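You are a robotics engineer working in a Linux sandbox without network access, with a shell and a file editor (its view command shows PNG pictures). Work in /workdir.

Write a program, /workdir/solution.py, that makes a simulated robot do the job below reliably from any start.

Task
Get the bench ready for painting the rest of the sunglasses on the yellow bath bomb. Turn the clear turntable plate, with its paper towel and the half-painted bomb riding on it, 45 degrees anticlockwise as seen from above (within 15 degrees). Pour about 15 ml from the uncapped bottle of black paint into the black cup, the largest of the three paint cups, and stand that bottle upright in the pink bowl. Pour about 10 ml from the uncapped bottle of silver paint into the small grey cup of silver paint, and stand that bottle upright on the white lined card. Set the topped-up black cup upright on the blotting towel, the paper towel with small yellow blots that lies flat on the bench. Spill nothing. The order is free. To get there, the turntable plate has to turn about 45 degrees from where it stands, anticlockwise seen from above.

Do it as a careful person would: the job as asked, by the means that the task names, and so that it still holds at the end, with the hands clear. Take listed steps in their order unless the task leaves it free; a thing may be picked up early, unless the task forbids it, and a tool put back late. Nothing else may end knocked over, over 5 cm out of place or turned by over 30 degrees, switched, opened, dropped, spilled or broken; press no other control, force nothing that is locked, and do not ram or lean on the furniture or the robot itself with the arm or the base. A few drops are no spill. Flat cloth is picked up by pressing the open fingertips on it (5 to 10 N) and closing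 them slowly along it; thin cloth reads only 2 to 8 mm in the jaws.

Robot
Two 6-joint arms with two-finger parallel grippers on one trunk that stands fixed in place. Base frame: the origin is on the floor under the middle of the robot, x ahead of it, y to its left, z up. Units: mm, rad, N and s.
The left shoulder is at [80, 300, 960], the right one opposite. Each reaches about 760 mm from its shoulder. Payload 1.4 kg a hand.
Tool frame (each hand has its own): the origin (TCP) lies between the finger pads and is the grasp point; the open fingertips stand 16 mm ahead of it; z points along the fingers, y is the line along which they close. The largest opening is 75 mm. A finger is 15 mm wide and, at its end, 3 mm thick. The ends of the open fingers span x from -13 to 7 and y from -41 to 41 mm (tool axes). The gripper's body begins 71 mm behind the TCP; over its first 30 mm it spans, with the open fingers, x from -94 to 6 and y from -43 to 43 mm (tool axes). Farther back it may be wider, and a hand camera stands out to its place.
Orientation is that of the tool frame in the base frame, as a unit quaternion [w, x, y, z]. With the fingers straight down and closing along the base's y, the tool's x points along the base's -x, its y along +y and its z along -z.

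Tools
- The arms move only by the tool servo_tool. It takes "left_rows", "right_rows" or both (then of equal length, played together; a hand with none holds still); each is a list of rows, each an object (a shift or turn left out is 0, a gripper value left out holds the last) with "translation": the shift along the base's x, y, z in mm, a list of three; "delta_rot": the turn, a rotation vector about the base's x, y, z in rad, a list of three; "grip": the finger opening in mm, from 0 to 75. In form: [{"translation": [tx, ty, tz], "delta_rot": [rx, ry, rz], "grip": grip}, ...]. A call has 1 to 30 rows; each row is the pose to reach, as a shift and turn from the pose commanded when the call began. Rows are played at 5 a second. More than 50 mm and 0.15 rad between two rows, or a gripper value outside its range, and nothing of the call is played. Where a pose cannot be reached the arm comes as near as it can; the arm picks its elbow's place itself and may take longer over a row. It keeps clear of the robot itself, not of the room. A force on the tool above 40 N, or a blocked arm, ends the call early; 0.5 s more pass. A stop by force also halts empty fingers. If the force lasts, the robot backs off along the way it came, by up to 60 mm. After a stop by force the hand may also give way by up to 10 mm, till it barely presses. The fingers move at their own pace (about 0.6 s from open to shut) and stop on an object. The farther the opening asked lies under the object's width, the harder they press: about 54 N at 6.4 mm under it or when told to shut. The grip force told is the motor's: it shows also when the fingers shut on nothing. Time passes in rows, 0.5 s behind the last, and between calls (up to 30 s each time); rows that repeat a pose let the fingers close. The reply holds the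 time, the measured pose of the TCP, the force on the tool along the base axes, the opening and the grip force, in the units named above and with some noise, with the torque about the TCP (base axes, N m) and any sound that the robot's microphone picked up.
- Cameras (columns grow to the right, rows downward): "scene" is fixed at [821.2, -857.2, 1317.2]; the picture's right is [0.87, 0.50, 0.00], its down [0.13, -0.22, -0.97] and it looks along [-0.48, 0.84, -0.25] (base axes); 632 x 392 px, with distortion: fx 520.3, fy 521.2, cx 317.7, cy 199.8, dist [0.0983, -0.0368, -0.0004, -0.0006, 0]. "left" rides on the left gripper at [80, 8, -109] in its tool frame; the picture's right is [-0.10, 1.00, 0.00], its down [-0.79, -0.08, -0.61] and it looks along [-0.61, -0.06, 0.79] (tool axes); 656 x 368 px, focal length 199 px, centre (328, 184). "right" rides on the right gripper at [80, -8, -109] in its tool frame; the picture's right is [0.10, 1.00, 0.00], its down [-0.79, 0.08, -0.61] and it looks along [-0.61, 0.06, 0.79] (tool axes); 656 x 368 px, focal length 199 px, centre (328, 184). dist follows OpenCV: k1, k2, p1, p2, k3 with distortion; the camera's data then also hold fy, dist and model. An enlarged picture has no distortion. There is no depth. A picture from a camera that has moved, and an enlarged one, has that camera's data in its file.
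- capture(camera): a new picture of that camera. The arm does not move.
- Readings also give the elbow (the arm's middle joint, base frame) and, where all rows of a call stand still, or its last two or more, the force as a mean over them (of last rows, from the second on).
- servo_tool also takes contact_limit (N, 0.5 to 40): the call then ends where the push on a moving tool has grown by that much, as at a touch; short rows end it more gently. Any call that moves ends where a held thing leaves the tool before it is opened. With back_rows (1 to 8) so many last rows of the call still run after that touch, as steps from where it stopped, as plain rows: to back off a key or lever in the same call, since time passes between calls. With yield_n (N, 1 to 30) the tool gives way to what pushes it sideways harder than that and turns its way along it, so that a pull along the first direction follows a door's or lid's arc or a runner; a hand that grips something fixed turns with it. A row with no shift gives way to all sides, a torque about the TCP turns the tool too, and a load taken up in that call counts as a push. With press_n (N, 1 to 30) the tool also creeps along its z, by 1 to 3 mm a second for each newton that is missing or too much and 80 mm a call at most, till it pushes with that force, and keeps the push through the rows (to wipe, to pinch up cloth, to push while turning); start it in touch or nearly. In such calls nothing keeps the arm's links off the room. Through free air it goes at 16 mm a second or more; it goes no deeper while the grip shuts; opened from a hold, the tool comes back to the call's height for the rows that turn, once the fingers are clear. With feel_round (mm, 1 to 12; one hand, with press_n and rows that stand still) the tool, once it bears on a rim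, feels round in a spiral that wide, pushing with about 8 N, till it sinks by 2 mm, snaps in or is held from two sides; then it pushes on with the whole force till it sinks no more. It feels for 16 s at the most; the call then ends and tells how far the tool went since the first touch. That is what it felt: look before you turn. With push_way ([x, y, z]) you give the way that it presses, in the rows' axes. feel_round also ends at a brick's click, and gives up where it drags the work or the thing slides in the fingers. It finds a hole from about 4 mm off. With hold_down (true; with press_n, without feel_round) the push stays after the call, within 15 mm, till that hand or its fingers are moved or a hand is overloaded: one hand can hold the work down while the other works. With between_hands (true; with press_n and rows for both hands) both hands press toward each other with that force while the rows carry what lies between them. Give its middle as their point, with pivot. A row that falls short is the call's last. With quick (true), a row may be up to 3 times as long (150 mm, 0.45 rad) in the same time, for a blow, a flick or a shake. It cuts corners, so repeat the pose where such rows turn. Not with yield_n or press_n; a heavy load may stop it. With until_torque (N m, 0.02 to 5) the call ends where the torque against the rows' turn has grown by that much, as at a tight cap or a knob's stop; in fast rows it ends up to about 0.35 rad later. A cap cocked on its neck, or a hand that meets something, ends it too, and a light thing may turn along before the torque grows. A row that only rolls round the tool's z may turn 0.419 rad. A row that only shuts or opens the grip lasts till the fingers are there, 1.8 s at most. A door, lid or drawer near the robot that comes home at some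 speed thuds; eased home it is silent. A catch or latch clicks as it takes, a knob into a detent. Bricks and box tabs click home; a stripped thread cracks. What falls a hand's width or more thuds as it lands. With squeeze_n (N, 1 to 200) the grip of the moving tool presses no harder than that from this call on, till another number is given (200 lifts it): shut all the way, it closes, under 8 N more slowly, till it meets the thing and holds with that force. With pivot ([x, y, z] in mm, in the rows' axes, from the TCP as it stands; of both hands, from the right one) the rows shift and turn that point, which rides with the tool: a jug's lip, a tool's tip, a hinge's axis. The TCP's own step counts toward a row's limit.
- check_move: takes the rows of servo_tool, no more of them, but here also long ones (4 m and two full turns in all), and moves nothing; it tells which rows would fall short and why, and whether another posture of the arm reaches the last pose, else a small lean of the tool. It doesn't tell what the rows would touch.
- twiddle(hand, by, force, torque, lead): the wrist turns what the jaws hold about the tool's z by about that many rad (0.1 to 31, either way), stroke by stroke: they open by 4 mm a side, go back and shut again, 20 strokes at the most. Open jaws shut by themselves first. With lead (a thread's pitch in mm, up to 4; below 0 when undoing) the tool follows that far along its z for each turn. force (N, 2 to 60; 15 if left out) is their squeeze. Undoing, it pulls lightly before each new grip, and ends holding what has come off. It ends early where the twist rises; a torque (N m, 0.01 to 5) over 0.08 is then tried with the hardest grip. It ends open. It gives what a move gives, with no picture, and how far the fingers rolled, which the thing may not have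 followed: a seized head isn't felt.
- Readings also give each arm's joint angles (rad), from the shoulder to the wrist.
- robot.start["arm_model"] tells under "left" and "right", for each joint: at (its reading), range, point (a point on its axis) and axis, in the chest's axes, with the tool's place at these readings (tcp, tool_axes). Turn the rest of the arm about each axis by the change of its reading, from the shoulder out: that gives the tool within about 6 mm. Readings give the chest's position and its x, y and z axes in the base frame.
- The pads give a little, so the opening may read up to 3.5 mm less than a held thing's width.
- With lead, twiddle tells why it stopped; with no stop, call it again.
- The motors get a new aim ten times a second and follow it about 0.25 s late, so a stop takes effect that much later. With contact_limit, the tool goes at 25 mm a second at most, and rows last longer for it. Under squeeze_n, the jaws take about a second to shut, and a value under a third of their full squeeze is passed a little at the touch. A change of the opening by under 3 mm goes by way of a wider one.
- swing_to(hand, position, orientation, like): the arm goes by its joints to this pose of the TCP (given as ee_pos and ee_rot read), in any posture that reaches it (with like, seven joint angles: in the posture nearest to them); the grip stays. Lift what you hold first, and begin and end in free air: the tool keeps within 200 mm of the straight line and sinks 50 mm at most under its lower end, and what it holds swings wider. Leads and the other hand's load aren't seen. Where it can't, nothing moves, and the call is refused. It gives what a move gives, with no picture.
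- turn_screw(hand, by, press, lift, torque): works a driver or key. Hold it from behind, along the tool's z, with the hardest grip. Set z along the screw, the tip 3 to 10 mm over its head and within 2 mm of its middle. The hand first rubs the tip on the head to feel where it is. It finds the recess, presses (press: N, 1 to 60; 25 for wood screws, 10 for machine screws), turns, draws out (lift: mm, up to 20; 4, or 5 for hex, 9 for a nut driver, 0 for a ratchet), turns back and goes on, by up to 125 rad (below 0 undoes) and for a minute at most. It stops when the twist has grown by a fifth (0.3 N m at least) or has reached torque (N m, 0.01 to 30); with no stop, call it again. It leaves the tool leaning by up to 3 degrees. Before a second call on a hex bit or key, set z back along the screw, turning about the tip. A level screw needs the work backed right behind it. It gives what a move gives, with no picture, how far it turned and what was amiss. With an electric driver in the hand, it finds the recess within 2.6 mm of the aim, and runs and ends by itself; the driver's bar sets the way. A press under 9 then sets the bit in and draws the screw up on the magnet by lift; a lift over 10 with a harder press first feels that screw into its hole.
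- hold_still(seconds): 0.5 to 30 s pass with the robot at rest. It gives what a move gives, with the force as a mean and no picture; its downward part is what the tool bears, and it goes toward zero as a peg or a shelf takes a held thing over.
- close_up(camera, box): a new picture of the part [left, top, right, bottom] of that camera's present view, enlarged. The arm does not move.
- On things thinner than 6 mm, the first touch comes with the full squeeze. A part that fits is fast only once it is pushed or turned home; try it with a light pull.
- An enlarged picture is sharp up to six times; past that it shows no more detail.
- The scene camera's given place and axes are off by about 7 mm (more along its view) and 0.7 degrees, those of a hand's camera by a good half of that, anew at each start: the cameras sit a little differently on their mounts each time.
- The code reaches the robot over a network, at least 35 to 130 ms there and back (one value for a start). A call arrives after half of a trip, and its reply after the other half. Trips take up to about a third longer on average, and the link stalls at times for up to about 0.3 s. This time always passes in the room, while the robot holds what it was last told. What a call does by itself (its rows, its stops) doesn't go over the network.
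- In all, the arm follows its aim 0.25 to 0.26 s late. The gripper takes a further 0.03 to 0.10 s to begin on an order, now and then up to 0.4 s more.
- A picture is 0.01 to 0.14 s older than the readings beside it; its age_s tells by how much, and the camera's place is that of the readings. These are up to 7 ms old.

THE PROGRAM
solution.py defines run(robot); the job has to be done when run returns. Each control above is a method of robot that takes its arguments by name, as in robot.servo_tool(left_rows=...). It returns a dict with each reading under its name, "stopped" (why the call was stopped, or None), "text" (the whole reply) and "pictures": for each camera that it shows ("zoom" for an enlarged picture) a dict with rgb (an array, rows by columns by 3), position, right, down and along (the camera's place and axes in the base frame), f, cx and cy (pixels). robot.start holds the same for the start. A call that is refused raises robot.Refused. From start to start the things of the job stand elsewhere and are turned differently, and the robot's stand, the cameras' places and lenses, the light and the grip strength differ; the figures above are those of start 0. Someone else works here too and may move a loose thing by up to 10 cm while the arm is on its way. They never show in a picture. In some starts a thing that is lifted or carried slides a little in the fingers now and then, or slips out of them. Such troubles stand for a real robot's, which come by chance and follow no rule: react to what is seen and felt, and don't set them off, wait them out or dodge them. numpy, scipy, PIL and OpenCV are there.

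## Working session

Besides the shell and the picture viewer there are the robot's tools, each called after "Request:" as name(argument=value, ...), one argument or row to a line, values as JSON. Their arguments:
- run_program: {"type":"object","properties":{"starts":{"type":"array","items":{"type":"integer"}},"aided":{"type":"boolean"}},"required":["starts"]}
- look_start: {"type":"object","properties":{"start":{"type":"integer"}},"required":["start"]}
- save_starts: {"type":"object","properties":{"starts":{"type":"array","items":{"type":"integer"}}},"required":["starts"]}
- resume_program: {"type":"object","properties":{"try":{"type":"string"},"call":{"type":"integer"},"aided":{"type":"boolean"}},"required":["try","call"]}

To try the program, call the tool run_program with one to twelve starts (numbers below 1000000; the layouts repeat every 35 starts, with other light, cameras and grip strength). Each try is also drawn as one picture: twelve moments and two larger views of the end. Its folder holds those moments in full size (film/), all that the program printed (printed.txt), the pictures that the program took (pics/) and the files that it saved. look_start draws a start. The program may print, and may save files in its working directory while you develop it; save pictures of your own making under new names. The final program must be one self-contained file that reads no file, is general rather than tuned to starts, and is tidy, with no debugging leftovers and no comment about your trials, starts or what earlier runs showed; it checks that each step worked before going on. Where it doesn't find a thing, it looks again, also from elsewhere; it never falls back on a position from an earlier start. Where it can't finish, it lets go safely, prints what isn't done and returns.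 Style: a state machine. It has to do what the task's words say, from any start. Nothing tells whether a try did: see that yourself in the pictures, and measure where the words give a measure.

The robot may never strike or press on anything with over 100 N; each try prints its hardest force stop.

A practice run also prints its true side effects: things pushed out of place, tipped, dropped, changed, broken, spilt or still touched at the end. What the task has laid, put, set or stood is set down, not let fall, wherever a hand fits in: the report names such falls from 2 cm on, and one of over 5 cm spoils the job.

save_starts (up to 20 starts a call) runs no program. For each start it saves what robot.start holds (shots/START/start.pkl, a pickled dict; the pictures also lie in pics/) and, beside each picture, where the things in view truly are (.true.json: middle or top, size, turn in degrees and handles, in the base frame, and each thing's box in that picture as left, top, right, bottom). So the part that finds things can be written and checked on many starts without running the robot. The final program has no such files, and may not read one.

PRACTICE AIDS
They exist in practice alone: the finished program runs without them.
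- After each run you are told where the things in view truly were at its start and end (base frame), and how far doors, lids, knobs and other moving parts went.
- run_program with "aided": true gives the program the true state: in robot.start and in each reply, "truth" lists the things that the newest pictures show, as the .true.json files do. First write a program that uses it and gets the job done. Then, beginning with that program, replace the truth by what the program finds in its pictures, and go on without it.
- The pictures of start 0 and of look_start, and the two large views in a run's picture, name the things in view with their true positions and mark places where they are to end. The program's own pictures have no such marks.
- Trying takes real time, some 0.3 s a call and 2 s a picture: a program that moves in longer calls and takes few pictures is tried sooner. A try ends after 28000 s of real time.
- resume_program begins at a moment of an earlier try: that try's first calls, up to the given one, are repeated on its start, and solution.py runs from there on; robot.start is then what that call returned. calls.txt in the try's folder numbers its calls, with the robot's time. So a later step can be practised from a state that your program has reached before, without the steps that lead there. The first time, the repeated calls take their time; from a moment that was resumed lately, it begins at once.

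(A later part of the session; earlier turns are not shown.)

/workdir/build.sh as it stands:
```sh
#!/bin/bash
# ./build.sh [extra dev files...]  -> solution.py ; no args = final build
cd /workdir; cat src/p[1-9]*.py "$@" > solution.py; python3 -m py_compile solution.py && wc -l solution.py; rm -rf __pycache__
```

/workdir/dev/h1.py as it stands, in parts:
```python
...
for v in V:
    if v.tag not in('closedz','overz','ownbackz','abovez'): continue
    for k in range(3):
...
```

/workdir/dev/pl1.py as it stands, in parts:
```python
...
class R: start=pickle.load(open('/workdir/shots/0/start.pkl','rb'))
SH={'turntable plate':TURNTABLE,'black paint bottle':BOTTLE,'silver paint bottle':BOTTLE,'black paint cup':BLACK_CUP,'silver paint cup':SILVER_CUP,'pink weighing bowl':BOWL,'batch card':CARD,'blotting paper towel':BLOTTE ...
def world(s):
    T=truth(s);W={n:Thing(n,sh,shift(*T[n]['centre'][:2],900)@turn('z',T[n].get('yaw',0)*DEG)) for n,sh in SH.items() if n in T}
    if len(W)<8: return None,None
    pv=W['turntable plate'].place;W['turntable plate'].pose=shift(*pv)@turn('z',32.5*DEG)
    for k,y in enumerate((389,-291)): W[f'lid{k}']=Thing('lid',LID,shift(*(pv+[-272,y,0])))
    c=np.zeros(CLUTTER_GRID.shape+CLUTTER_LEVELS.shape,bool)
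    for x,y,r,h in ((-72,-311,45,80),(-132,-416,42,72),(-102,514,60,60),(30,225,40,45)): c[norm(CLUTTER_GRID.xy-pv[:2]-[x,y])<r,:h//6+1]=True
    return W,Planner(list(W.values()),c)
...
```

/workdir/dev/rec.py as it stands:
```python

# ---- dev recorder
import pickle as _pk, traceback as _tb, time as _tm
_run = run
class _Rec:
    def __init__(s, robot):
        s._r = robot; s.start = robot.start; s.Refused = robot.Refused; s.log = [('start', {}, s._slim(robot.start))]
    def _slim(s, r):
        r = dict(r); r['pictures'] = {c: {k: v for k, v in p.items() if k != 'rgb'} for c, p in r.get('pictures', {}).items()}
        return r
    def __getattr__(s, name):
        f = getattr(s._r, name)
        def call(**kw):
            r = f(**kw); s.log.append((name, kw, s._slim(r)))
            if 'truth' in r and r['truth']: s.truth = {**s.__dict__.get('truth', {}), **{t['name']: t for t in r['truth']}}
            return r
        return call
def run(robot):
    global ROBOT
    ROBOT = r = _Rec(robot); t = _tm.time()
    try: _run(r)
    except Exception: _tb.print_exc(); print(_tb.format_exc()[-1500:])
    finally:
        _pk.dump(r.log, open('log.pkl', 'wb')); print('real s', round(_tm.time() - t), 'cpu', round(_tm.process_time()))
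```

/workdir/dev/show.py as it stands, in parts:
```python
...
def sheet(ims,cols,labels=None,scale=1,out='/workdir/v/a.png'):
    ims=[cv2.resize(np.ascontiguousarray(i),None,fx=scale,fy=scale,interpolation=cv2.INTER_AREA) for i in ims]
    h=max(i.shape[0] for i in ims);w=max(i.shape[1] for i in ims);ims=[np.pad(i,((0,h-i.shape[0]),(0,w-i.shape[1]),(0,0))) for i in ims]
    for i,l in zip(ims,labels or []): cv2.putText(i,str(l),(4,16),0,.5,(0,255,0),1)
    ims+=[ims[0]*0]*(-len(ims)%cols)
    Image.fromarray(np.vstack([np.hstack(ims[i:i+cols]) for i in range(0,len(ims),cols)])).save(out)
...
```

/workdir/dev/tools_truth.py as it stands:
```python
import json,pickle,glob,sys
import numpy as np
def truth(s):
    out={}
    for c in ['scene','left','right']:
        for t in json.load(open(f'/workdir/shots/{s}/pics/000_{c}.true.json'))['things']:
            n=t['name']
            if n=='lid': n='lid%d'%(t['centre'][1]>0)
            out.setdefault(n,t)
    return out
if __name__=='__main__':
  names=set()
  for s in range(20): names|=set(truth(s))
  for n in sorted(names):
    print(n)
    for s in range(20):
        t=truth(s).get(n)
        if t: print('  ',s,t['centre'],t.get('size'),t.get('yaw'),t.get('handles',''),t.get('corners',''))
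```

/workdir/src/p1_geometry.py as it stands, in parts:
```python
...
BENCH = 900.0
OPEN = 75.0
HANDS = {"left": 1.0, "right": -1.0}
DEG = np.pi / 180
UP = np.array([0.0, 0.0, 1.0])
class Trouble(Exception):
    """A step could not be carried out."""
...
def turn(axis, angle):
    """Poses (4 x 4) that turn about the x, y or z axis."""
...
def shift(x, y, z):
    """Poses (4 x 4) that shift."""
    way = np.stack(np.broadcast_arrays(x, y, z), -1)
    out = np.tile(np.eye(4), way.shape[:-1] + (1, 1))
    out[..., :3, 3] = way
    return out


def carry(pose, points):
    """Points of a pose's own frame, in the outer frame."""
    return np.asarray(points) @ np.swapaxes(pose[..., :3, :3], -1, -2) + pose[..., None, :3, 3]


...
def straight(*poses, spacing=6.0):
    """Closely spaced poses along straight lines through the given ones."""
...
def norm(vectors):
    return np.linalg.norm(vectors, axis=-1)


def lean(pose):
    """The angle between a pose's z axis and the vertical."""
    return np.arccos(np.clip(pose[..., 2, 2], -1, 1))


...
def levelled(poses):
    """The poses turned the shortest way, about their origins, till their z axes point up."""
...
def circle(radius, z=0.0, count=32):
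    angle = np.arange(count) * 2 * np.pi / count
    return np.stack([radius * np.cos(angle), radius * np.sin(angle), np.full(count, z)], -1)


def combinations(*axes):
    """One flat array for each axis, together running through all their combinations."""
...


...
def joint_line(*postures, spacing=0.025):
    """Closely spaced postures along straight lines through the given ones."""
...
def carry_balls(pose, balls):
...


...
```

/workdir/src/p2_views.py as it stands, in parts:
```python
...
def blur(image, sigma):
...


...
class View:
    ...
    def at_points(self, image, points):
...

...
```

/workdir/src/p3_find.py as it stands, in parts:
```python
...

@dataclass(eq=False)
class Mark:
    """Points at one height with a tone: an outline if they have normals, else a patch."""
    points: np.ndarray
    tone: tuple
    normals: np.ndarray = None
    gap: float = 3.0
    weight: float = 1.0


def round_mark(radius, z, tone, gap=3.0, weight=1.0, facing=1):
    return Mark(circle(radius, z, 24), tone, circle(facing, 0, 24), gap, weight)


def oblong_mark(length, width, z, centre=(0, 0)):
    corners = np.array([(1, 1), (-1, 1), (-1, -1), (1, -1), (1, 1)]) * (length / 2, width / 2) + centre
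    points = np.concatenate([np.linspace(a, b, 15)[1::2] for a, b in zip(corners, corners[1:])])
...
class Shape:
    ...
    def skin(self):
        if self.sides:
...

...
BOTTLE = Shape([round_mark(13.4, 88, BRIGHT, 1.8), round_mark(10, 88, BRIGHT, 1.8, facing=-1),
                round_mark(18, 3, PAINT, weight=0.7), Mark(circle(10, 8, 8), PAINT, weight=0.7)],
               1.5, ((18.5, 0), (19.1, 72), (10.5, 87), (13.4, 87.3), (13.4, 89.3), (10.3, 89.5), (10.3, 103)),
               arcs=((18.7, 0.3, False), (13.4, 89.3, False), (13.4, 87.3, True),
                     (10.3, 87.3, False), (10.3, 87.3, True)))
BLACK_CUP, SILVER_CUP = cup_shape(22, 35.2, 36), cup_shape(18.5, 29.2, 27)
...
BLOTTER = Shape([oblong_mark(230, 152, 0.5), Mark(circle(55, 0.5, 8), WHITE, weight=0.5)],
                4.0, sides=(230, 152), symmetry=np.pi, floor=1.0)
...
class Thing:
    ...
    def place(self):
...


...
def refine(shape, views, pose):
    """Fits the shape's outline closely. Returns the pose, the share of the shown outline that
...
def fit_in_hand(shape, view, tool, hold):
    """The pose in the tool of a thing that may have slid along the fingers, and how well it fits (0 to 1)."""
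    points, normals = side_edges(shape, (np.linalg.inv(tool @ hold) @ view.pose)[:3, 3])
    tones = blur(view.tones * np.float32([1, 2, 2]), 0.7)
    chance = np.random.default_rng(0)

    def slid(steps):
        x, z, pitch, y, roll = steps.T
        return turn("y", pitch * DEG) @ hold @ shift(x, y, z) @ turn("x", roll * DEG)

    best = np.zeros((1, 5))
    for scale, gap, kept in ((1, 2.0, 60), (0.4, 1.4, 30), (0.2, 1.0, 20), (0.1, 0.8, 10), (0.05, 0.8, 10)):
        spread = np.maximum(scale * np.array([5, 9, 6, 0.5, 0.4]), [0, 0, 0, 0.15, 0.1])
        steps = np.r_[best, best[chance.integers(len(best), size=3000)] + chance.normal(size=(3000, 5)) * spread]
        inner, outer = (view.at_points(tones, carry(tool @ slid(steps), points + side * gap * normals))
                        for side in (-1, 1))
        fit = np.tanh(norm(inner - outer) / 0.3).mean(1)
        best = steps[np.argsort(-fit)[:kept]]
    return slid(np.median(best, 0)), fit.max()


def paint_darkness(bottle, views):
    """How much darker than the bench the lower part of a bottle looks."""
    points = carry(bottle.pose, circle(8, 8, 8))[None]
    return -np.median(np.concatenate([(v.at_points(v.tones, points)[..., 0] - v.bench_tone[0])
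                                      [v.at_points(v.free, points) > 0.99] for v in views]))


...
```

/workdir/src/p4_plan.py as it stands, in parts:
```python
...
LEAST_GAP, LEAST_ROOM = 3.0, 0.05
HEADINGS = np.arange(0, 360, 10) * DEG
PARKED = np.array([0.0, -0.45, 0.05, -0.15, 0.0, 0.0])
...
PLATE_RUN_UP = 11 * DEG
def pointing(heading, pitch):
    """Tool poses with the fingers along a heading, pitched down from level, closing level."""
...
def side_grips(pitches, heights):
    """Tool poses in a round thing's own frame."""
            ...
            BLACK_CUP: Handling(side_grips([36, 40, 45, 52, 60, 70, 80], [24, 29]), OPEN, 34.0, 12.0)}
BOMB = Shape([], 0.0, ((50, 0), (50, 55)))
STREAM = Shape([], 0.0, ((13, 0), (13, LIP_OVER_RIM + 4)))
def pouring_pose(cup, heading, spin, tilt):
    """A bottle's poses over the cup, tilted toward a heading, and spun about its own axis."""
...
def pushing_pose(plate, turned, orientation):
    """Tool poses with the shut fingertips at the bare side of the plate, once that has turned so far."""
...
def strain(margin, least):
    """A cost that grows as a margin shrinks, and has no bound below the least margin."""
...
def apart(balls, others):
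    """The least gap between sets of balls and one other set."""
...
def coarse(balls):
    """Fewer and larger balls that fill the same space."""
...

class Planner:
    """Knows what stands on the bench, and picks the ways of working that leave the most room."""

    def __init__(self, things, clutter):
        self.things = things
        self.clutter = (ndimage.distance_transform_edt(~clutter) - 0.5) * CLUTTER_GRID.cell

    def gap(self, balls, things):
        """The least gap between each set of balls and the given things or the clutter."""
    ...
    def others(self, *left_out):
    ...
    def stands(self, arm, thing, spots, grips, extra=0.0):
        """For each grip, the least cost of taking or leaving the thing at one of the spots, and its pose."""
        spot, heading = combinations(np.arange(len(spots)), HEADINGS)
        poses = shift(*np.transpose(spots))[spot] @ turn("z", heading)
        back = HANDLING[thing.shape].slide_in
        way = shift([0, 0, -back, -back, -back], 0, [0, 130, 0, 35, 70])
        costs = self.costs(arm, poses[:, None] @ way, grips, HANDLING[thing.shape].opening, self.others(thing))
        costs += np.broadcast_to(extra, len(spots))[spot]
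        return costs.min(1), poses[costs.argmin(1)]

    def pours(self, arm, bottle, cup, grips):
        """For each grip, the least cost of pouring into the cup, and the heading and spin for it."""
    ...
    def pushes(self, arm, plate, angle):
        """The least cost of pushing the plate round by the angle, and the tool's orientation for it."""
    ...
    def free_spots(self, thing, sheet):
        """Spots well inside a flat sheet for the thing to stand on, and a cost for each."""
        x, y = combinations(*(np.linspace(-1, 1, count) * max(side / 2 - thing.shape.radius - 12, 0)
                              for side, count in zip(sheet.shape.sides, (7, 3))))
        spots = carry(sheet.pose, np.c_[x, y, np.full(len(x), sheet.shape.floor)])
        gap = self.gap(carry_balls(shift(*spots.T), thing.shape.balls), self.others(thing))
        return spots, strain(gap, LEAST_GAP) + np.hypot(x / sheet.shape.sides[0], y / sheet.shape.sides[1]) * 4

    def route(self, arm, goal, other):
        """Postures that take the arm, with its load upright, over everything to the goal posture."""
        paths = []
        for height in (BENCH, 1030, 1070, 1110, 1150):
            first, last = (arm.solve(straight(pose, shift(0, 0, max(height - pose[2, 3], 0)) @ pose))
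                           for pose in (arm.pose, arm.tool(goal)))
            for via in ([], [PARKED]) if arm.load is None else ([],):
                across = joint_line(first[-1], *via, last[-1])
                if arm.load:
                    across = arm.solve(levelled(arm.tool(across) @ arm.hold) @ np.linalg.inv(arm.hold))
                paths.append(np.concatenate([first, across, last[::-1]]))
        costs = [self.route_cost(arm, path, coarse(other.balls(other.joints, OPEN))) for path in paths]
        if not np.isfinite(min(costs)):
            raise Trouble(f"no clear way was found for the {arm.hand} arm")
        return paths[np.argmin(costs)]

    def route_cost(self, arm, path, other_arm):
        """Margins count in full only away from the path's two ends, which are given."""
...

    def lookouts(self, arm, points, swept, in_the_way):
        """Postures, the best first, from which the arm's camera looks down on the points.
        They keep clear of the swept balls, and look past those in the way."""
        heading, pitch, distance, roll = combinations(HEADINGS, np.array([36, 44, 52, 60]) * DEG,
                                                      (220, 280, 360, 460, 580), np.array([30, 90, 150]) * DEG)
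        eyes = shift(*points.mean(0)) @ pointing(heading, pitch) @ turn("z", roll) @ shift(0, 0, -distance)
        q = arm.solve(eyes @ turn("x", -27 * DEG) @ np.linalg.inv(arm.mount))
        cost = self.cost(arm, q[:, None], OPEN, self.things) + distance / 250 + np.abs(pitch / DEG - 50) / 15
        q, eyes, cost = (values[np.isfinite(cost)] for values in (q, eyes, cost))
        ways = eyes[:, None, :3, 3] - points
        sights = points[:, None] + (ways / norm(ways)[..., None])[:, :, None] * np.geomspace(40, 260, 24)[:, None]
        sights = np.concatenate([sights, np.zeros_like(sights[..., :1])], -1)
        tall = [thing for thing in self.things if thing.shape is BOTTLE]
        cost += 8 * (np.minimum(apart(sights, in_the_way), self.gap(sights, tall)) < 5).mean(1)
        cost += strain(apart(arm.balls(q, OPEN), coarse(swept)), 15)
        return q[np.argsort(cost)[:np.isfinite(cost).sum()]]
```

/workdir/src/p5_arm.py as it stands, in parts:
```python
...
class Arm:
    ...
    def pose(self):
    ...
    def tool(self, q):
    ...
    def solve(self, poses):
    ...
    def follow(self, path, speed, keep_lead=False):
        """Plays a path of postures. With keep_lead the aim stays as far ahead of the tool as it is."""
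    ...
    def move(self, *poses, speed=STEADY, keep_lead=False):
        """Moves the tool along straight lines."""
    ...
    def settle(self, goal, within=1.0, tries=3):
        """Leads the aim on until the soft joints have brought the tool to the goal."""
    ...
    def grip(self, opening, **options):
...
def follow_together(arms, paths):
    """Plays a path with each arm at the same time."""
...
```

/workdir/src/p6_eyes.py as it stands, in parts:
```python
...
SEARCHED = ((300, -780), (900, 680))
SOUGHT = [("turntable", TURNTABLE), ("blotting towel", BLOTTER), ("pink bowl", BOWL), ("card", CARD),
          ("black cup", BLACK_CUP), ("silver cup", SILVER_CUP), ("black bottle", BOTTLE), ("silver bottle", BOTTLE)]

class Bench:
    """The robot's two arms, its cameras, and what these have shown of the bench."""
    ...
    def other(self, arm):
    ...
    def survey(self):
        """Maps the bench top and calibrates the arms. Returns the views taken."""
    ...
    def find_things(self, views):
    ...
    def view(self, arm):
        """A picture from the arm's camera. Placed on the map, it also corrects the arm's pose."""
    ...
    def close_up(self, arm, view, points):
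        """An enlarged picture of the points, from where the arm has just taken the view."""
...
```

```bash
cd /workdir; python3 - <<'EOF'
p='/workdir/src/p3_find.py';s=open(p).read()
s=s.replace('''def paint_darkness(''','''def inner_radius(cup, z):
    (foot, _), (top, height) = cup.shape.wall[:2]
    return foot - 1.5 + (top - foot) * z / height


def millilitres(cup, level):
    """What a cup holds up to a level."""
    low, high = inner_radius(cup, 0), inner_radius(cup, level)
    return np.pi * level * (low ** 2 + low * high + high ** 2) / 3000


def in_sight(cup, points, eye):
    """Which points on a cup's inner wall face the eye, and show through the cup's mouth."""
    points, ways = points - cup.place, eye - points
    at_rim = points + ways * (cup.shape.height - points[..., 2:]) / ways[..., 2:]
    facing = -(points * ways)[..., :2].sum(-1) / (norm(points[..., :2]) * norm(ways[..., :2]))
    return (facing > 0.3) & (norm(at_rim[..., :2]) < cup.shape.radius - 5)


def paint_level(cup, view, lowest):
    """The height of the line where the paint meets the cup's far wall, and how clear it is (0 to 1)."""
    heights = np.arange(lowest - 0.8, cup.shape.height - 3, 0.1)
    points = cup.place + np.array([circle(inner_radius(cup, z), z, 144) for z in heights])
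    tones = view.at_points(blur(view.tones * np.float32([1, 2, 2]), 1.0), points)
    seen = in_sight(cup, points, view.eye) & (view.at_points(view.free, points) > 0.99)
    seen = seen[16:] & seen[:-16]
    edge = (np.tanh(norm(tones[16:] - tones[:-16]) / 0.35) * seen).sum(1) / (seen.sum(1) + 3)
    edge = ndimage.gaussian_filter1d(edge, 4.0)
    return heights[8 + edge.argmax()], edge.max()


def paint_darkness(''')
s=s.replace("        fit = np.tanh(norm(inner - outer) / 0.3).mean(1)\n","        fit = np.tanh(norm(inner - outer) / 0.3).mean(1) - 0.02 * np.tanh(steps[:, [0, 2]] ** 2 / 25).sum(1)\n")
open(p,'w').write(s)

p='/workdir/src/p4_plan.py';s=open(p).read()
i,j=s.index("@dataclass\nclass Handling"),s.index("BOMB = Shape")
s=s[:i]+'''@dataclass
class Handling:
    """How a kind of thing is gripped. The way in is a series of shifts from the grip, in the thing's frame."""
    grips: np.ndarray
    way_in: np.ndarray
    lift: float
    opening: float
    squeeze: float
    width: float


HANDLING = {BOTTLE: Handling(side_grips([26, 30, 36, 43, 50], [46, 52, 58]),
                             shift([-60, -30, 0], 0, [78, 39, 0]), 75.0, 66.0, 50.0, 37.0),
            BLACK_CUP: Handling(side_grips([37, 41, 46, 52, 60, 70, 80], [26]),
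                                shift([-55, -45, -40, 0], 0, [65, 25, 2, 0]), 45.0, OPEN, 20.0, 66.0)}
'''+s[j:]
s=s.replace('''        back = HANDLING[thing.shape].slide_in
        way = shift([0, 0, -back, -back, -back], 0, [0, 130, 0, 35, 70])
        costs = self.costs(arm, poses[:, None] @ way, grips, HANDLING[thing.shape].opening, self.others(thing))
''','''        handling = HANDLING[thing.shape]
        way = np.concatenate([handling.way_in, shift(0, 0, [handling.lift])])
        costs = self.costs(arm, poses[:, None] @ way, grips, handling.opening, self.others(thing))
''')
s=s.replace("zip(sheet.shape.sides, (7, 3))","zip(sheet.shape.sides, (13, 5))").replace("np.hypot(x / sheet.shape.sides[0], y / sheet.shape.sides[1]) * 4","np.hypot(x / sheet.shape.sides[0], y / sheet.shape.sides[1]) * 8")
s=s.replace('''        """Spots well inside a flat sheet for the thing to stand on, and a cost for each."""
''','''        """Spots well inside its goal for the thing to stand on, and a cost for each."""
        if sheet.shape is not BLOTTER:
            return [sheet.place + sheet.shape.floor * UP], 0.0
''').replace("sheet","goal")
i,j=s.index("    def route(self"),s.index("        costs = [self.route_cost")
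s=s[:i]+'''    def route(self, arm, goal, other):
        """Postures that take the arm, with its load upright, over everything to the goal posture."""
        paths = []
        for height, inward in [(BENCH, 0)] + list(itertools.product((990, 1030, 1070, 1110, 1150), (0, 0.7))):
            first, last = (rising(arm, pose, height, inward) for pose in (arm.pose, arm.tool(goal)))
            for via in ([], [PARKED]) if arm.load is None else ([],):
                across = joint_line(first[-1], *via, last[-1])
                if arm.load:
                    across = arm.solve(levelled(arm.tool(across) @ arm.hold) @ np.linalg.inv(arm.hold))
                paths.append(np.concatenate([first, across, last[::-1]]))
'''+s[j:]
s=s.replace('''class Planner:''','''def rising(arm, pose, height, inward):
    """Postures from the pose up toward a height, and by a share of that toward the shoulder, while in reach."""
    rise = max(height - pose[2, 3], 0)
    way = (arm.base - pose)[:2, 3]
    first = shift(0, 0, min(rise, 20)) @ pose
    q = arm.solve(straight(pose, first, shift(*way / norm(way) * inward * max(rise - 20, 0), rise) @ pose))
    room = arm.room(q)
    return q[np.logical_and.accumulate(room >= min(room[0], LEAST_ROOM))]


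class Planner:''')
i=s.index("    def lookouts(")
s=s[:i]+'''    def lookouts(self, arm, cup, swept, in_the_way):
        """Postures, the best first, from which the arm's camera sees the paint in the cup.
        They keep clear of the swept balls, and look past those in the way."""
        heading, pitch, distance, roll, aside = combinations(
            HEADINGS, np.array([32, 39, 46, 54, 62]) * DEG, (220, 280, 360, 460, 580),
            np.array([30, 90, 150]) * DEG, np.array([-32, 0, 32]) * DEG)
        points = carry(cup.pose, circle(inner_radius(cup, 10), 10, 24))
        eyes = shift(*points.mean(0)) @ pointing(heading, pitch) @ turn("z", roll) @ shift(0, 0, -distance)
        q = arm.solve(eyes @ turn("y", aside) @ turn("x", 0.4 * np.abs(aside) - 27 * DEG) @ np.linalg.inv(arm.mount))
        cost = self.cost(arm, q[:, None], OPEN, self.things) + distance / 300 + np.abs(pitch / DEG - 48) / 20
        q, eyes, cost = (values[np.isfinite(cost)] for values in (q, eyes[:, None, :3, 3], cost))
        ways = (eyes - points) / norm(eyes - points)[..., None]
        sights = points[:, None] + ways[:, :, None] * np.geomspace(35, 260, 26)[:, None]
        sights = np.concatenate([sights, np.zeros_like(sights[..., :1])], -1)
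        seen = in_sight(cup, points, eyes)
        seen[seen] = np.minimum(apart(sights[seen], in_the_way), self.gap(sights[seen], self.others(cup))) > 6
        balls = arm.balls(q, OPEN)
        cost += 2 * strain(seen.sum(1), 2) + 0.5 * strain(apart(balls, coarse(swept)), 15)
        cost += np.maximum(BENCH + BOTTLE.height + 15 - (balls[..., 2] - balls[..., 3])[:, 3:].min(1), 0) / 20
        return q[np.argsort(cost)[:np.isfinite(cost).sum()]]


'''
open(p,'w').write(s)
EOF
cat > dev/pl4.py <<'EOF'
from pl1 import *
# whole-job dry run of the planner
class A(Arm):
    q=PARKED;w=75
    joints=property(lambda s:s.q);width=property(lambda s:s.w)
def dry(s,rng=None):
    arms=[A(R,h) for h in HANDS];W,P=world(s);pl=W['turntable plate'];o=[]
    if rng is not None:
        while 1:
            t=W[rng.choice(list(SH)[1:7])];a=rng.uniform(0,6.3);p=t.place+rng.uniform(40,100)*np.array([np.cos(a),np.sin(a),0])
            if p[0]>pl.place[0]-472+t.shape.radius and all(norm(p-u.place)>t.shape.radius+(u.shape.radius if not u.shape.sides else max(u.shape.sides)/2)+15 for u in P.others(t)): break
        t.pose[:3,3]=p;o.append(f'[{t.name} {p[:2]}]')
    def go(a,q):
        ot=arms[1-arms.index(a)];p=P.route(a,q,ot);c=P.route_cost(a,p,coarse(ot.balls(ot.q,75)));a.q=q;o.append('>%.0f'%c)
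    r=[P.pushes(a,pl,45*DEG) for a in arms];k=np.argmin([x[0] for x in r]);a=arms[k];o.append('push %.1f'%r[k][0])
    try:
      if np.isfinite(r[k][0]):
        go(a,a.solve(shift(0,0,50)@pushing_pose(pl,-PLATE_RUN_UP,r[k][1])));go(a,PARKED)
      else: o.append('NOPUSH')
      for b,c,d in (('silver paint bottle','silver paint cup','batch card'),('black paint bottle','black paint cup','pink weighing bowl'),('black paint cup',None,'blotting paper towel')):
        b,d=W[b],W[d];H=HANDLING[b.shape];G=H.grips;best=[];sp,ex=P.free_spots(b,d)
        for a in arms:
            c1,p1=P.stands(a,b,[b.place],G);c3,p3=P.stands(a,b,sp,G,ex);c2,hs=P.pours(a,b,W[c],G) if c and np.isfinite(c1+c3).any() else (0*G[:,0,0],G);k=(c1+c2+c3).argmin()
            best.append(((c1+c2+c3)[k],a,G[k],p1[k],hs[k],p3[k],(c1[k],c2[k],c3[k]),(c1.min(),c2.min(),c3.min())))
        t,a,g,p1,hs,p3,cs,_=min(best,key=lambda x:x[0]);ob=arms[1-arms.index(a)]
        o.append('| %s p%d h%d %s'%(a.hand[0],round(np.arctan2(-g[2,2],g[0,2])/DEG),g[2,3],np.array(cs)))
        if not np.isfinite(t): raise Trouble('no plan %s'%np.array([x[-1] for x in best]).ravel())
        a.opening=H.opening;go(a,a.solve(p1@H.way_in[0]@g));a.q=a.solve(shift(0,0,15)@p1@g);a.load=b;a.hold=np.linalg.inv(g);a.w=H.width;P.things.remove(b)
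        if c:
            ts=pouring_pose(W[c],*hs,np.array([0,25,50,70,80,88])*DEG)@g;go(a,a.solve(ts[0]))
            sw=np.concatenate([a.balls(a.solve(ts),38),carry_balls(ts@a.hold,BOTTLE.balls)],1);L=P.lookouts(ob,W[c],sw,sw[-2:].reshape(-1,4))
            if not len(L): raise Trouble('no lookout')
            e=(ob.tool(L[0])@ob.mount)[:3,3]-W[c].place;o.append('L%d d%d e%d'%(len(L),norm(e),np.arcsin(e[2]/norm(e))/DEG));go(ob,L[0]);go(ob,PARKED)
        else: o.append(str(p3[:2,3]-d.place[:2]))
        go(a,a.solve(shift(0,0,H.lift)@p3@g));a.load=None;b.pose=p3;P.things.append(b);a.w=75;a.q=a.solve(p3@H.way_in[0]@g);go(a,PARKED)
    except Trouble as e: o.append('FAIL '+str(e))
    return ' '.join(o)
for s in eval(sys.argv[1]):
    t0=time.time();print(s,dry(s%35,np.random.default_rng(s) if s>34 else None),round(time.time()-t0),flush=True)
EOF
cd dev; export OMP_NUM_THREADS=1 OPENBLAS_NUM_THREADS=1; python3 pl4.py "range(0,35,2)" > /tmp/a.txt & python3 pl4.py "range(1,35,2)" > /tmp/b.txt; wait; sort -n /tmp/a.txt /tmp/b.txt
```

```text
0 push 1.3 >19 >19 | r p30 h58 [0.7 2.9 0.7] >11 >11 L49 d465 e33 >12 >12 >9 >11 | l p30 h58 [0.8 2.7 1. ] >11 >10 L23 d466 e39 >13 >13 >12 >10 | l p41 h26 [ 1.  -0.   3.3] >11 [-45.2   0. ] >14 >13 15
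1 push 1.1 >15 >15 | r p30 h58 [0.7 2.6 0.6] >12 >11 L6 d465 e33 >16 >16 >12 >13 | r p30 h58 [0.8 2.9 1. ] >11 >11 L17 d465 e33 >14 >14 >10 >10 | r p41 h26 [ 1.  -0.   2.8] >11 [-33.9   0. ] >14 >12 8
2 push 1.3 >18 >18 | r p30 h58 [0.7 3.2 0.7] >11 >12 L73 d366 e40 >11 >11 >11 >11 | l p30 h52 [0.9 2.7 1.1] >11 >12 L88 d466 e39 >13 >13 >12 >10 | l p41 h26 [ 1.1 -0.   3.3] >12 [-45.2  14.4] >14 >13 14
3 push 1.1 >16 >16 | l p30 h58 [0.7 2.7 0.7] >12 >11 L14 d465 e33 >13 >13 >12 >13 | l p30 h58 [0.7 3.  0.9] >11 >12 L14 d465 e33 >13 >13 >11 >10 | l p41 h26 [ 2.9 -0.   2.8] >13 [-33.9   0. ] >14 >13 12
4 push 1.1 >16 >16 | l p30 h58 [0.8 2.8 0.6] >13 >13 L11 d465 e33 >14 >14 >13 >14 | l p30 h58 [0.7 2.8 1. ] >11 >11 L7 d465 e33 >13 >13 >10 >10 | l p41 h26 [ 0.9 -0.   2.8] >11 [-33.9   0. ] >12 >13 11
5 push 1.3 >18 >18 | r p30 h58 [0.7 2.8 0.7] >11 >10 L56 d465 e33 >13 >13 >11 >10 | l p30 h58 [0.7 2.7 1. ] >11 >12 L19 d466 e39 >13 >13 >9 >10 | l p41 h26 [ 1.  -0.   3.3] >11 [-45.2   0. ] >15 >13 13
6 push 1.3 >18 >18 | r p30 h58 [0.7 2.9 0.8] >12 >8 L46 d465 e33 >13 >13 >11 >11 | l p26 h58 [1.2 2.2 0.9] >11 >12 L21 d466 e39 >13 >13 >10 >11 | l p41 h26 [ 1.  -0.   3.7] >11 [-56.5  14.4] >14 >13 13
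7 push 1.2 >17 >17 | r p30 h58 [0.7 3.1 0.8] >11 >13 L47 d465 e33 >13 >13 >12 >10 | l p30 h52 [0.9 2.5 1.1] >11 >11 L35 d366 e40 >12 >12 >11 >10 | l p41 h26 [ 1.  -0.   3.7] >13 [-56.5  14.4] >16 >13 14
8 push 1.2 >15 >15 | l p30 h58 [0.6 3.  0.7] >12 >12 L2 d465 e33 >14 >14 >13 >12 | l p30 h58 [0.7 2.7 0.9] >11 >13 L80 d466 e39 >14 >14 >11 >11 | l p41 h26 [ 1.  -0.   2.8] >10 [-33.9   0. ] >15 >12 11
9 push 1.3 >18 >18 | r p30 h58 [0.7 2.9 0.6] >12 >10 L50 d465 e33 >13 >13 >11 >11 | l p30 h58 [0.7 2.6 1. ] >11 >11 L19 d466 e39 >13 >13 >10 >10 | l p41 h26 [ 1.  -0.   3.3] >11 [-45.2   0. ] >15 >13 13
10 push 1.9 >18 >18 | r p30 h58 [0.7 2.7 0.6] >11 >13 L19 d365 e33 >12 >12 >11 >11 | l p30 h52 [0.9 2.6 1.1] >11 >11 L32 d466 e39 >14 >14 >9 >10 | l p37 h26 [ 2.1 -0.   4.8] >12 [-67.8   0. ] >14 >13 12
11 push 1.4 >17 >17 | r p30 h58 [0.7 2.8 0.7] >11 >11 L84 d465 e33 >10 >10 >13 >10 | l p30 h58 [0.7 2.7 1. ] >11 >12 L84 d466 e39 >12 >12 >14 >10 | l p41 h26 [ 1.  -0.   3.3] >11 [-45.2   0. ] >14 >13 15
12 push 1.1 >16 >16 | l p30 h58 [0.6 2.9 0.7] >13 >12 L17 d365 e33 >14 >14 >14 >14 | l p30 h58 [0.7 2.8 1. ] >11 >10 L62 d465 e33 >15 >15 >9 >10 | l p41 h26 [ 1.  -0.   2.8] >11 [-33.9   0. ] >13 >13 11
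13 push 1.2 >16 >16 | l p26 h58 [1.2 2.9 1. ] >13 >11 L24 d366 e40 >14 >14 >13 >14 | l p26 h58 [1.3 2.3 1. ] >11 >13 L14 d465 e33 >14 >14 >10 >10 | l p41 h26 [ 1. -0.  3.] >11 [-33.9   0. ] >14 >13 13
14 push 1.3 >18 >18 | r p30 h58 [0.7 3.2 0.7] >11 >12 L40 d465 e33 >12 >12 >10 >12 | l p30 h58 [0.6 2.5 1. ] >11 >11 L36 d466 e39 >13 >13 >10 >10 | l p41 h26 [ 1.  -0.   3.3] >11 [-45.2   0. ] >15 >13 14
15 push 1.3 >18 >18 | l p30 h52 [0.9 2.8 0.9] >13 >12 L61 d466 e39 >13 >13 >13 >14 | l p30 h58 [0.7 2.7 1. ] >11 >12 L34 d466 e39 >12 >12 >10 >10 | l p41 h26 [ 1.  -0.   3.3] >12 [-45.2   0. ] >16 >13 16
16 push 1.6 >18 >18 | r p30 h58 [0.7 3.2 0.6] >11 >11 L43 d465 e33 >12 >12 >10 >12 | l p30 h52 [1.  2.9 1.1] >11 >11 L51 d467 e46 >14 >14 >11 >10 | l p41 h26 [ 1.  -0.   3.4] >11 [-45.2   0. ] >14 >13 13
17 push 1.1 >15 >15 | l p30 h58 [0.7 2.7 0.7] >13 >13 L5 d465 e33 >14 >14 >10 >11 | l p30 h52 [0.9 4.1 1.1] >11 >10 L57 d367 e47 >16 >16 >11 >11 | l p41 h26 [ 1.1 -0.   2.8] >10 [-33.9   0. ] >15 >12 12
18 push 1.4 >17 >17 | r p30 h58 [0.6 2.8 0.7] >12 >11 L93 d366 e40 >13 >13 >9 >11 | l p30 h52 [0.9 2.5 1.1] >11 >12 L109 d466 e39 >13 >13 >10 >8 | l p41 h26 [ 1. -0.  3.] >11 [-33.9   0. ] >14 >13 13
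19 push 1.3 >16 >16 | r p30 h58 [0.6 3.  0.7] >12 >12 L43 d465 e33 >12 >12 >12 >10 | l p30 h58 [0.7 2.8 1. ] >11 >13 L93 d466 e39 >13 >13 >10 >10 | l p41 h26 [ 1. -0.  3.] >11 [-33.9   0. ] >14 >13 14
20 push 1.3 >18 >18 | r p30 h58 [0.6 3.  0.7] >11 >12 L63 d465 e33 >12 >12 >10 >12 | l p30 h52 [0.9 2.7 1. ] >11 >13 L101 d466 e39 >12 >12 >12 >11 | l p41 h26 [ 1.  -0.   3.3] >12 [-45.2   0. ] >14 >13 12
21 push 1.3 >16 >16 | r p30 h58 [0.6 2.8 0.7] >12 >12 L73 d365 e33 >11 >11 >11 >11 | l p26 h58 [1.2 3.9 1. ] >11 >12 L108 d467 e46 >14 >14 >10 >10 | l p41 h26 [ 1.1 -0.   3. ] >11 [-33.9   0. ] >15 >13 15
22 push 1.4 >17 >17 | r p30 h58 [0.6 2.5 0.7] >12 >11 L72 d465 e33 >12 >12 >10 >11 | l p30 h58 [0.7 2.9 1. ] >11 >12 L79 d466 e39 >13 >13 >14 >10 | l p41 h26 [ 1.  -0.   3.3] >11 [-45.2   0. ] >15 >13 15
23 push 1.3 >17 >17 | r p30 h58 [0.6 2.9 0.7] >11 >11 L53 d465 e33 >13 >13 >11 >11 | l p30 h58 [0.7 2.6 0.9] >11 >12 L40 d466 e39 >12 >12 >12 >10 | l p41 h26 [ 1.  -0.   3.3] >12 [-45.2   0. ] >15 >13 14
24 push 1.3 >18 >18 | r p30 h58 [0.7 2.8 0.6] >11 >12 L58 d465 e33 >12 >12 >9 >12 | l p26 h58 [1.2 2.3 1. ] >11 >12 L110 d466 e39 >12 >12 >13 >10 | l p41 h26 [ 1.  -0.   3.3] >11 [-45.2   0. ] >14 >13 12
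25 push 1.4 >17 >17 | r p30 h58 [0.6 2.9 0.7] >12 >10 L48 d465 e33 >12 >12 >9 >11 | l p30 h58 [0.7 2.9 1. ] >11 >12 L43 d466 e39 >13 >13 >9 >10 | l p41 h26 [ 1.  -0.   3.3] >11 [-45.2   0. ] >15 >13 14
26 push 1.1 >15 >15 | r p36 h46 [0.6 2.9 0.5] >11 >11 FAIL no lookout 3
27 push 1.4 >17 >17 | r p30 h58 [0.6 2.8 0.7] >12 >12 L3 d465 e33 >15 >15 >12 >11 | l p26 h58 [1.2 2.4 0.9] >11 >12 L40 d466 e39 >13 >13 >12 >10 | l p41 h26 [ 1.  -0.   3.5] >12 [-56.5   0. ] >15 >13 12
28 push 2.3 >18 >18 | r p30 h58 [0.6 2.7 0.7] >12 >11 L62 d465 e33 >12 >12 >10 >11 | l p30 h52 [0.8 2.6 1.1] >11 >11 L107 d466 e39 >13 >13 >10 >10 | l p37 h26 [ 2.  -0.   4.8] >11 [-67.8   0. ] >14 >13 13
29 push 1.3 >18 >18 | r p30 h58 [0.7 2.8 0.7] >11 >13 L59 d465 e33 >12 >12 >11 >11 | l p30 h58 [0.8 2.7 0.9] >12 >13 L24 d466 e39 >13 >13 >10 >10 | l p41 h26 [ 1.  -0.   3.5] >11 [-56.5  14.4] >15 >13 13
30 push 1.4 >17 >17 | r p30 h58 [0.6 2.8 0.7] >12 >7 L58 d465 e33 >12 >12 >9 >11 | l p30 h58 [0.6 2.7 1. ] >11 >11 L18 d466 e39 >13 >13 >13 >10 | l p41 h26 [ 1.  -0.   3.3] >12 [-45.2   0. ] >15 >13 13
31 push 1.3 >18 >18 | r p30 h58 [0.6 2.7 0.6] >12 >10 L53 d465 e33 >10 >10 >12 >11 | l p30 h58 [0.7 2.8 1. ] >11 >11 L89 d466 e39 >12 >12 >13 >10 | l p41 h26 [ 1.  -0.   3.3] >11 [-45.2   0. ] >14 >13 13
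32 push 1.3 >18 >18 | r p30 h58 [0.7 2.9 0.7] >11 >12 L32 d465 e33 >13 >13 >11 >11 | l p30 h58 [0.7 2.7 1. ] >11 >12 L20 d466 e39 >13 >13 >9 >10 | l p41 h26 [ 1.  -0.   3.3] >11 [-45.2   0. ] >14 >13 12
33 push 1.3 >17 >17 | r p30 h52 [0.9 2.9 0.9] >11 >11 L75 d466 e39 >13 >13 >12 >10 | l p30 h58 [0.7 2.7 0.9] >11 >13 L36 d466 e39 >12 >12 >9 >10 | l p41 h26 [ 1.  -0.   3.3] >12 [-45.2   0. ] >15 >13 14
34 push 2.3 >18 >18 | l p30 h52 [1.1 2.8 0.8] >14 >13 L15 d365 e33 >14 >14 >12 >13 | l p30 h58 [0.6 2.9 0.9] >11 >10 L9 d465 e33 >14 >14 >12 >10 | l p37 h26 [ 2.  -0.   4.8] >11 [-67.8   0. ] >14 >13 12
```

```bash
cd /workdir; cat > dev/ex5.py <<'EOF'
def T(name):
    t=ROBOT.truth[name];return {k:t[k] for k in t if k not in('name','box','size')}
def run(robot):
    np.set_printoptions(precision=1,suppress=True,linewidth=200)
    B=Bench(robot);B.find_things(B.survey());P=B.planner;W=B.things
    follow_together(B.arms,[joint_line(a.joints,PARKED) for a in B.arms])
    D=[]
    def keep(tag,a,z): D.append((tag,a.hand,z.rgb,z.f,z.centre,z.pose,z.bench_tone,arm.pose,arm.hold,arm.width,arm.mount,dict(ROBOT.truth)));return z
    y=W['turntable'].place[1]
    mode=0 if y<0 else 1 if y<45 else 2
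    try:
        b,c,d,z=(('black bottle','black cup','pink bowl',7),('silver bottle','silver cup','card',2))[mode==1]
        tn=b.replace(' ',' paint ');b,c,d=W[b],W[c],W[d];G=side_grips([26,30,36],[60]);best=[]
        for a in B.arms:
            c1,p1=P.stands(a,b,[b.place],G);c2,hs=P.pours(a,b,c,G);k=(c1+c2).argmin()
            best.append(((c1+c2)[k],a,G[k],p1[k],hs[k]))
        _,arm,g,p1,hs=min(best,key=lambda x:x[0]);ob=B.other(arm)
        print(mode,arm.hand,round(np.arctan2(-g[2,2],g[0,2])/DEG),g[2,3],hs/DEG)
        arm.opening=66
        B.go(arm,arm.solve(p1@HANDLING[BOTTLE].way_in[0]@g));keep('hover',arm,B.view(arm))
        arm.move(p1@g);B.view(arm);arm.settle(p1@g)
        arm.grip(0,squeeze_n=45);arm.load,arm.hold=b,np.linalg.inv(g);P.things.remove(b)
        tool=lambda t:pouring_pose(c,*hs,np.asarray(t)*DEG)@g
        B.go(arm,arm.solve(tool(0)),140)
        ts=tool(np.array([0,20,40,60,80,88]));sw=np.concatenate([arm.balls(arm.solve(ts),38),carry_balls(ts@arm.hold,BOTTLE.balls)],1)
        L=P.lookouts(ob,c,sw,sw[-2:].reshape(-1,4));print('lookouts',len(L))
        B.go(ob,L[0]);pts=carry(c.pose,c.shape.skin());ov=B.view(ob);z=keep('t0z',ob,B.close_up(ob,ov,pts));c2=Thing('',c.shape,refine(c.shape,[z],c.pose)[0]);l0=paint_level(c2,z,4)[0];last=0
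        def meas(tag):
            z=keep(tag,ob,B.close_up(ob,ov,pts));l,e=paint_level(c2,z,l0-1);print(tag,'clock',arm.reply['clock'],'tilt %.2f true %s level %.1f clear %.2f ml %.1f'%(lean(arm.pose@arm.hold)/DEG,T(tn)['tilt'],l,e,millilitres(c,l)-millilitres(c,l0)))
        def wait(s): arm.reply=robot.hold_still(seconds=s)
        def own(tag): v=B.view(arm);keep(tag,arm,B.close_up(arm,v,pts))
        seq={0:[70,'o',80,3,81,3,81.7,3,82.4,3,83.1,3,83.8,3,3,6,'o',84.5,3,85.2,3,86,3,87,3,6,'o',88,3,6],
             1:[70,'o',80,3,81,3,82,3,83,3,84,1,1,2,3,6,'o',60,3,84,5,60,85,2,5,'o',60,86,1,1,2,5,'o',87,5],
             2:[70,'o',86,.5,.5,.5,1,1,2,3,6,'o',60,2,86.5,2,5,60,87.5,2,5,'o',60,2]}[mode]
        for t in seq:
            if t=='o': own('own');arm.settle(tool(last)) if last==70 else None
            elif t>30: arm.follow(arm.solve(tool(np.linspace(last,t,30))),70 if abs(t-last)>8 else 30,keep_lead=last>0);last=t;print('->',t,arm.reply['clock'])
            else: wait(t);meas(f't{last}z')
        arm.follow(arm.solve(tool(np.linspace(last,0,40))),90);meas('backz');keep('ownbackz',arm,B.close_up(arm,B.view(arm),carry(arm.pose@arm.hold,BOTTLE.skin())))
    finally:
        import pickle;pickle.dump((D,{n:t.pose for n,t in W.items()}),open('D.pkl','wb'))
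EOF
./build.sh dev/ex5.py dev/rec.py
```

```text
1306 solution.py
```

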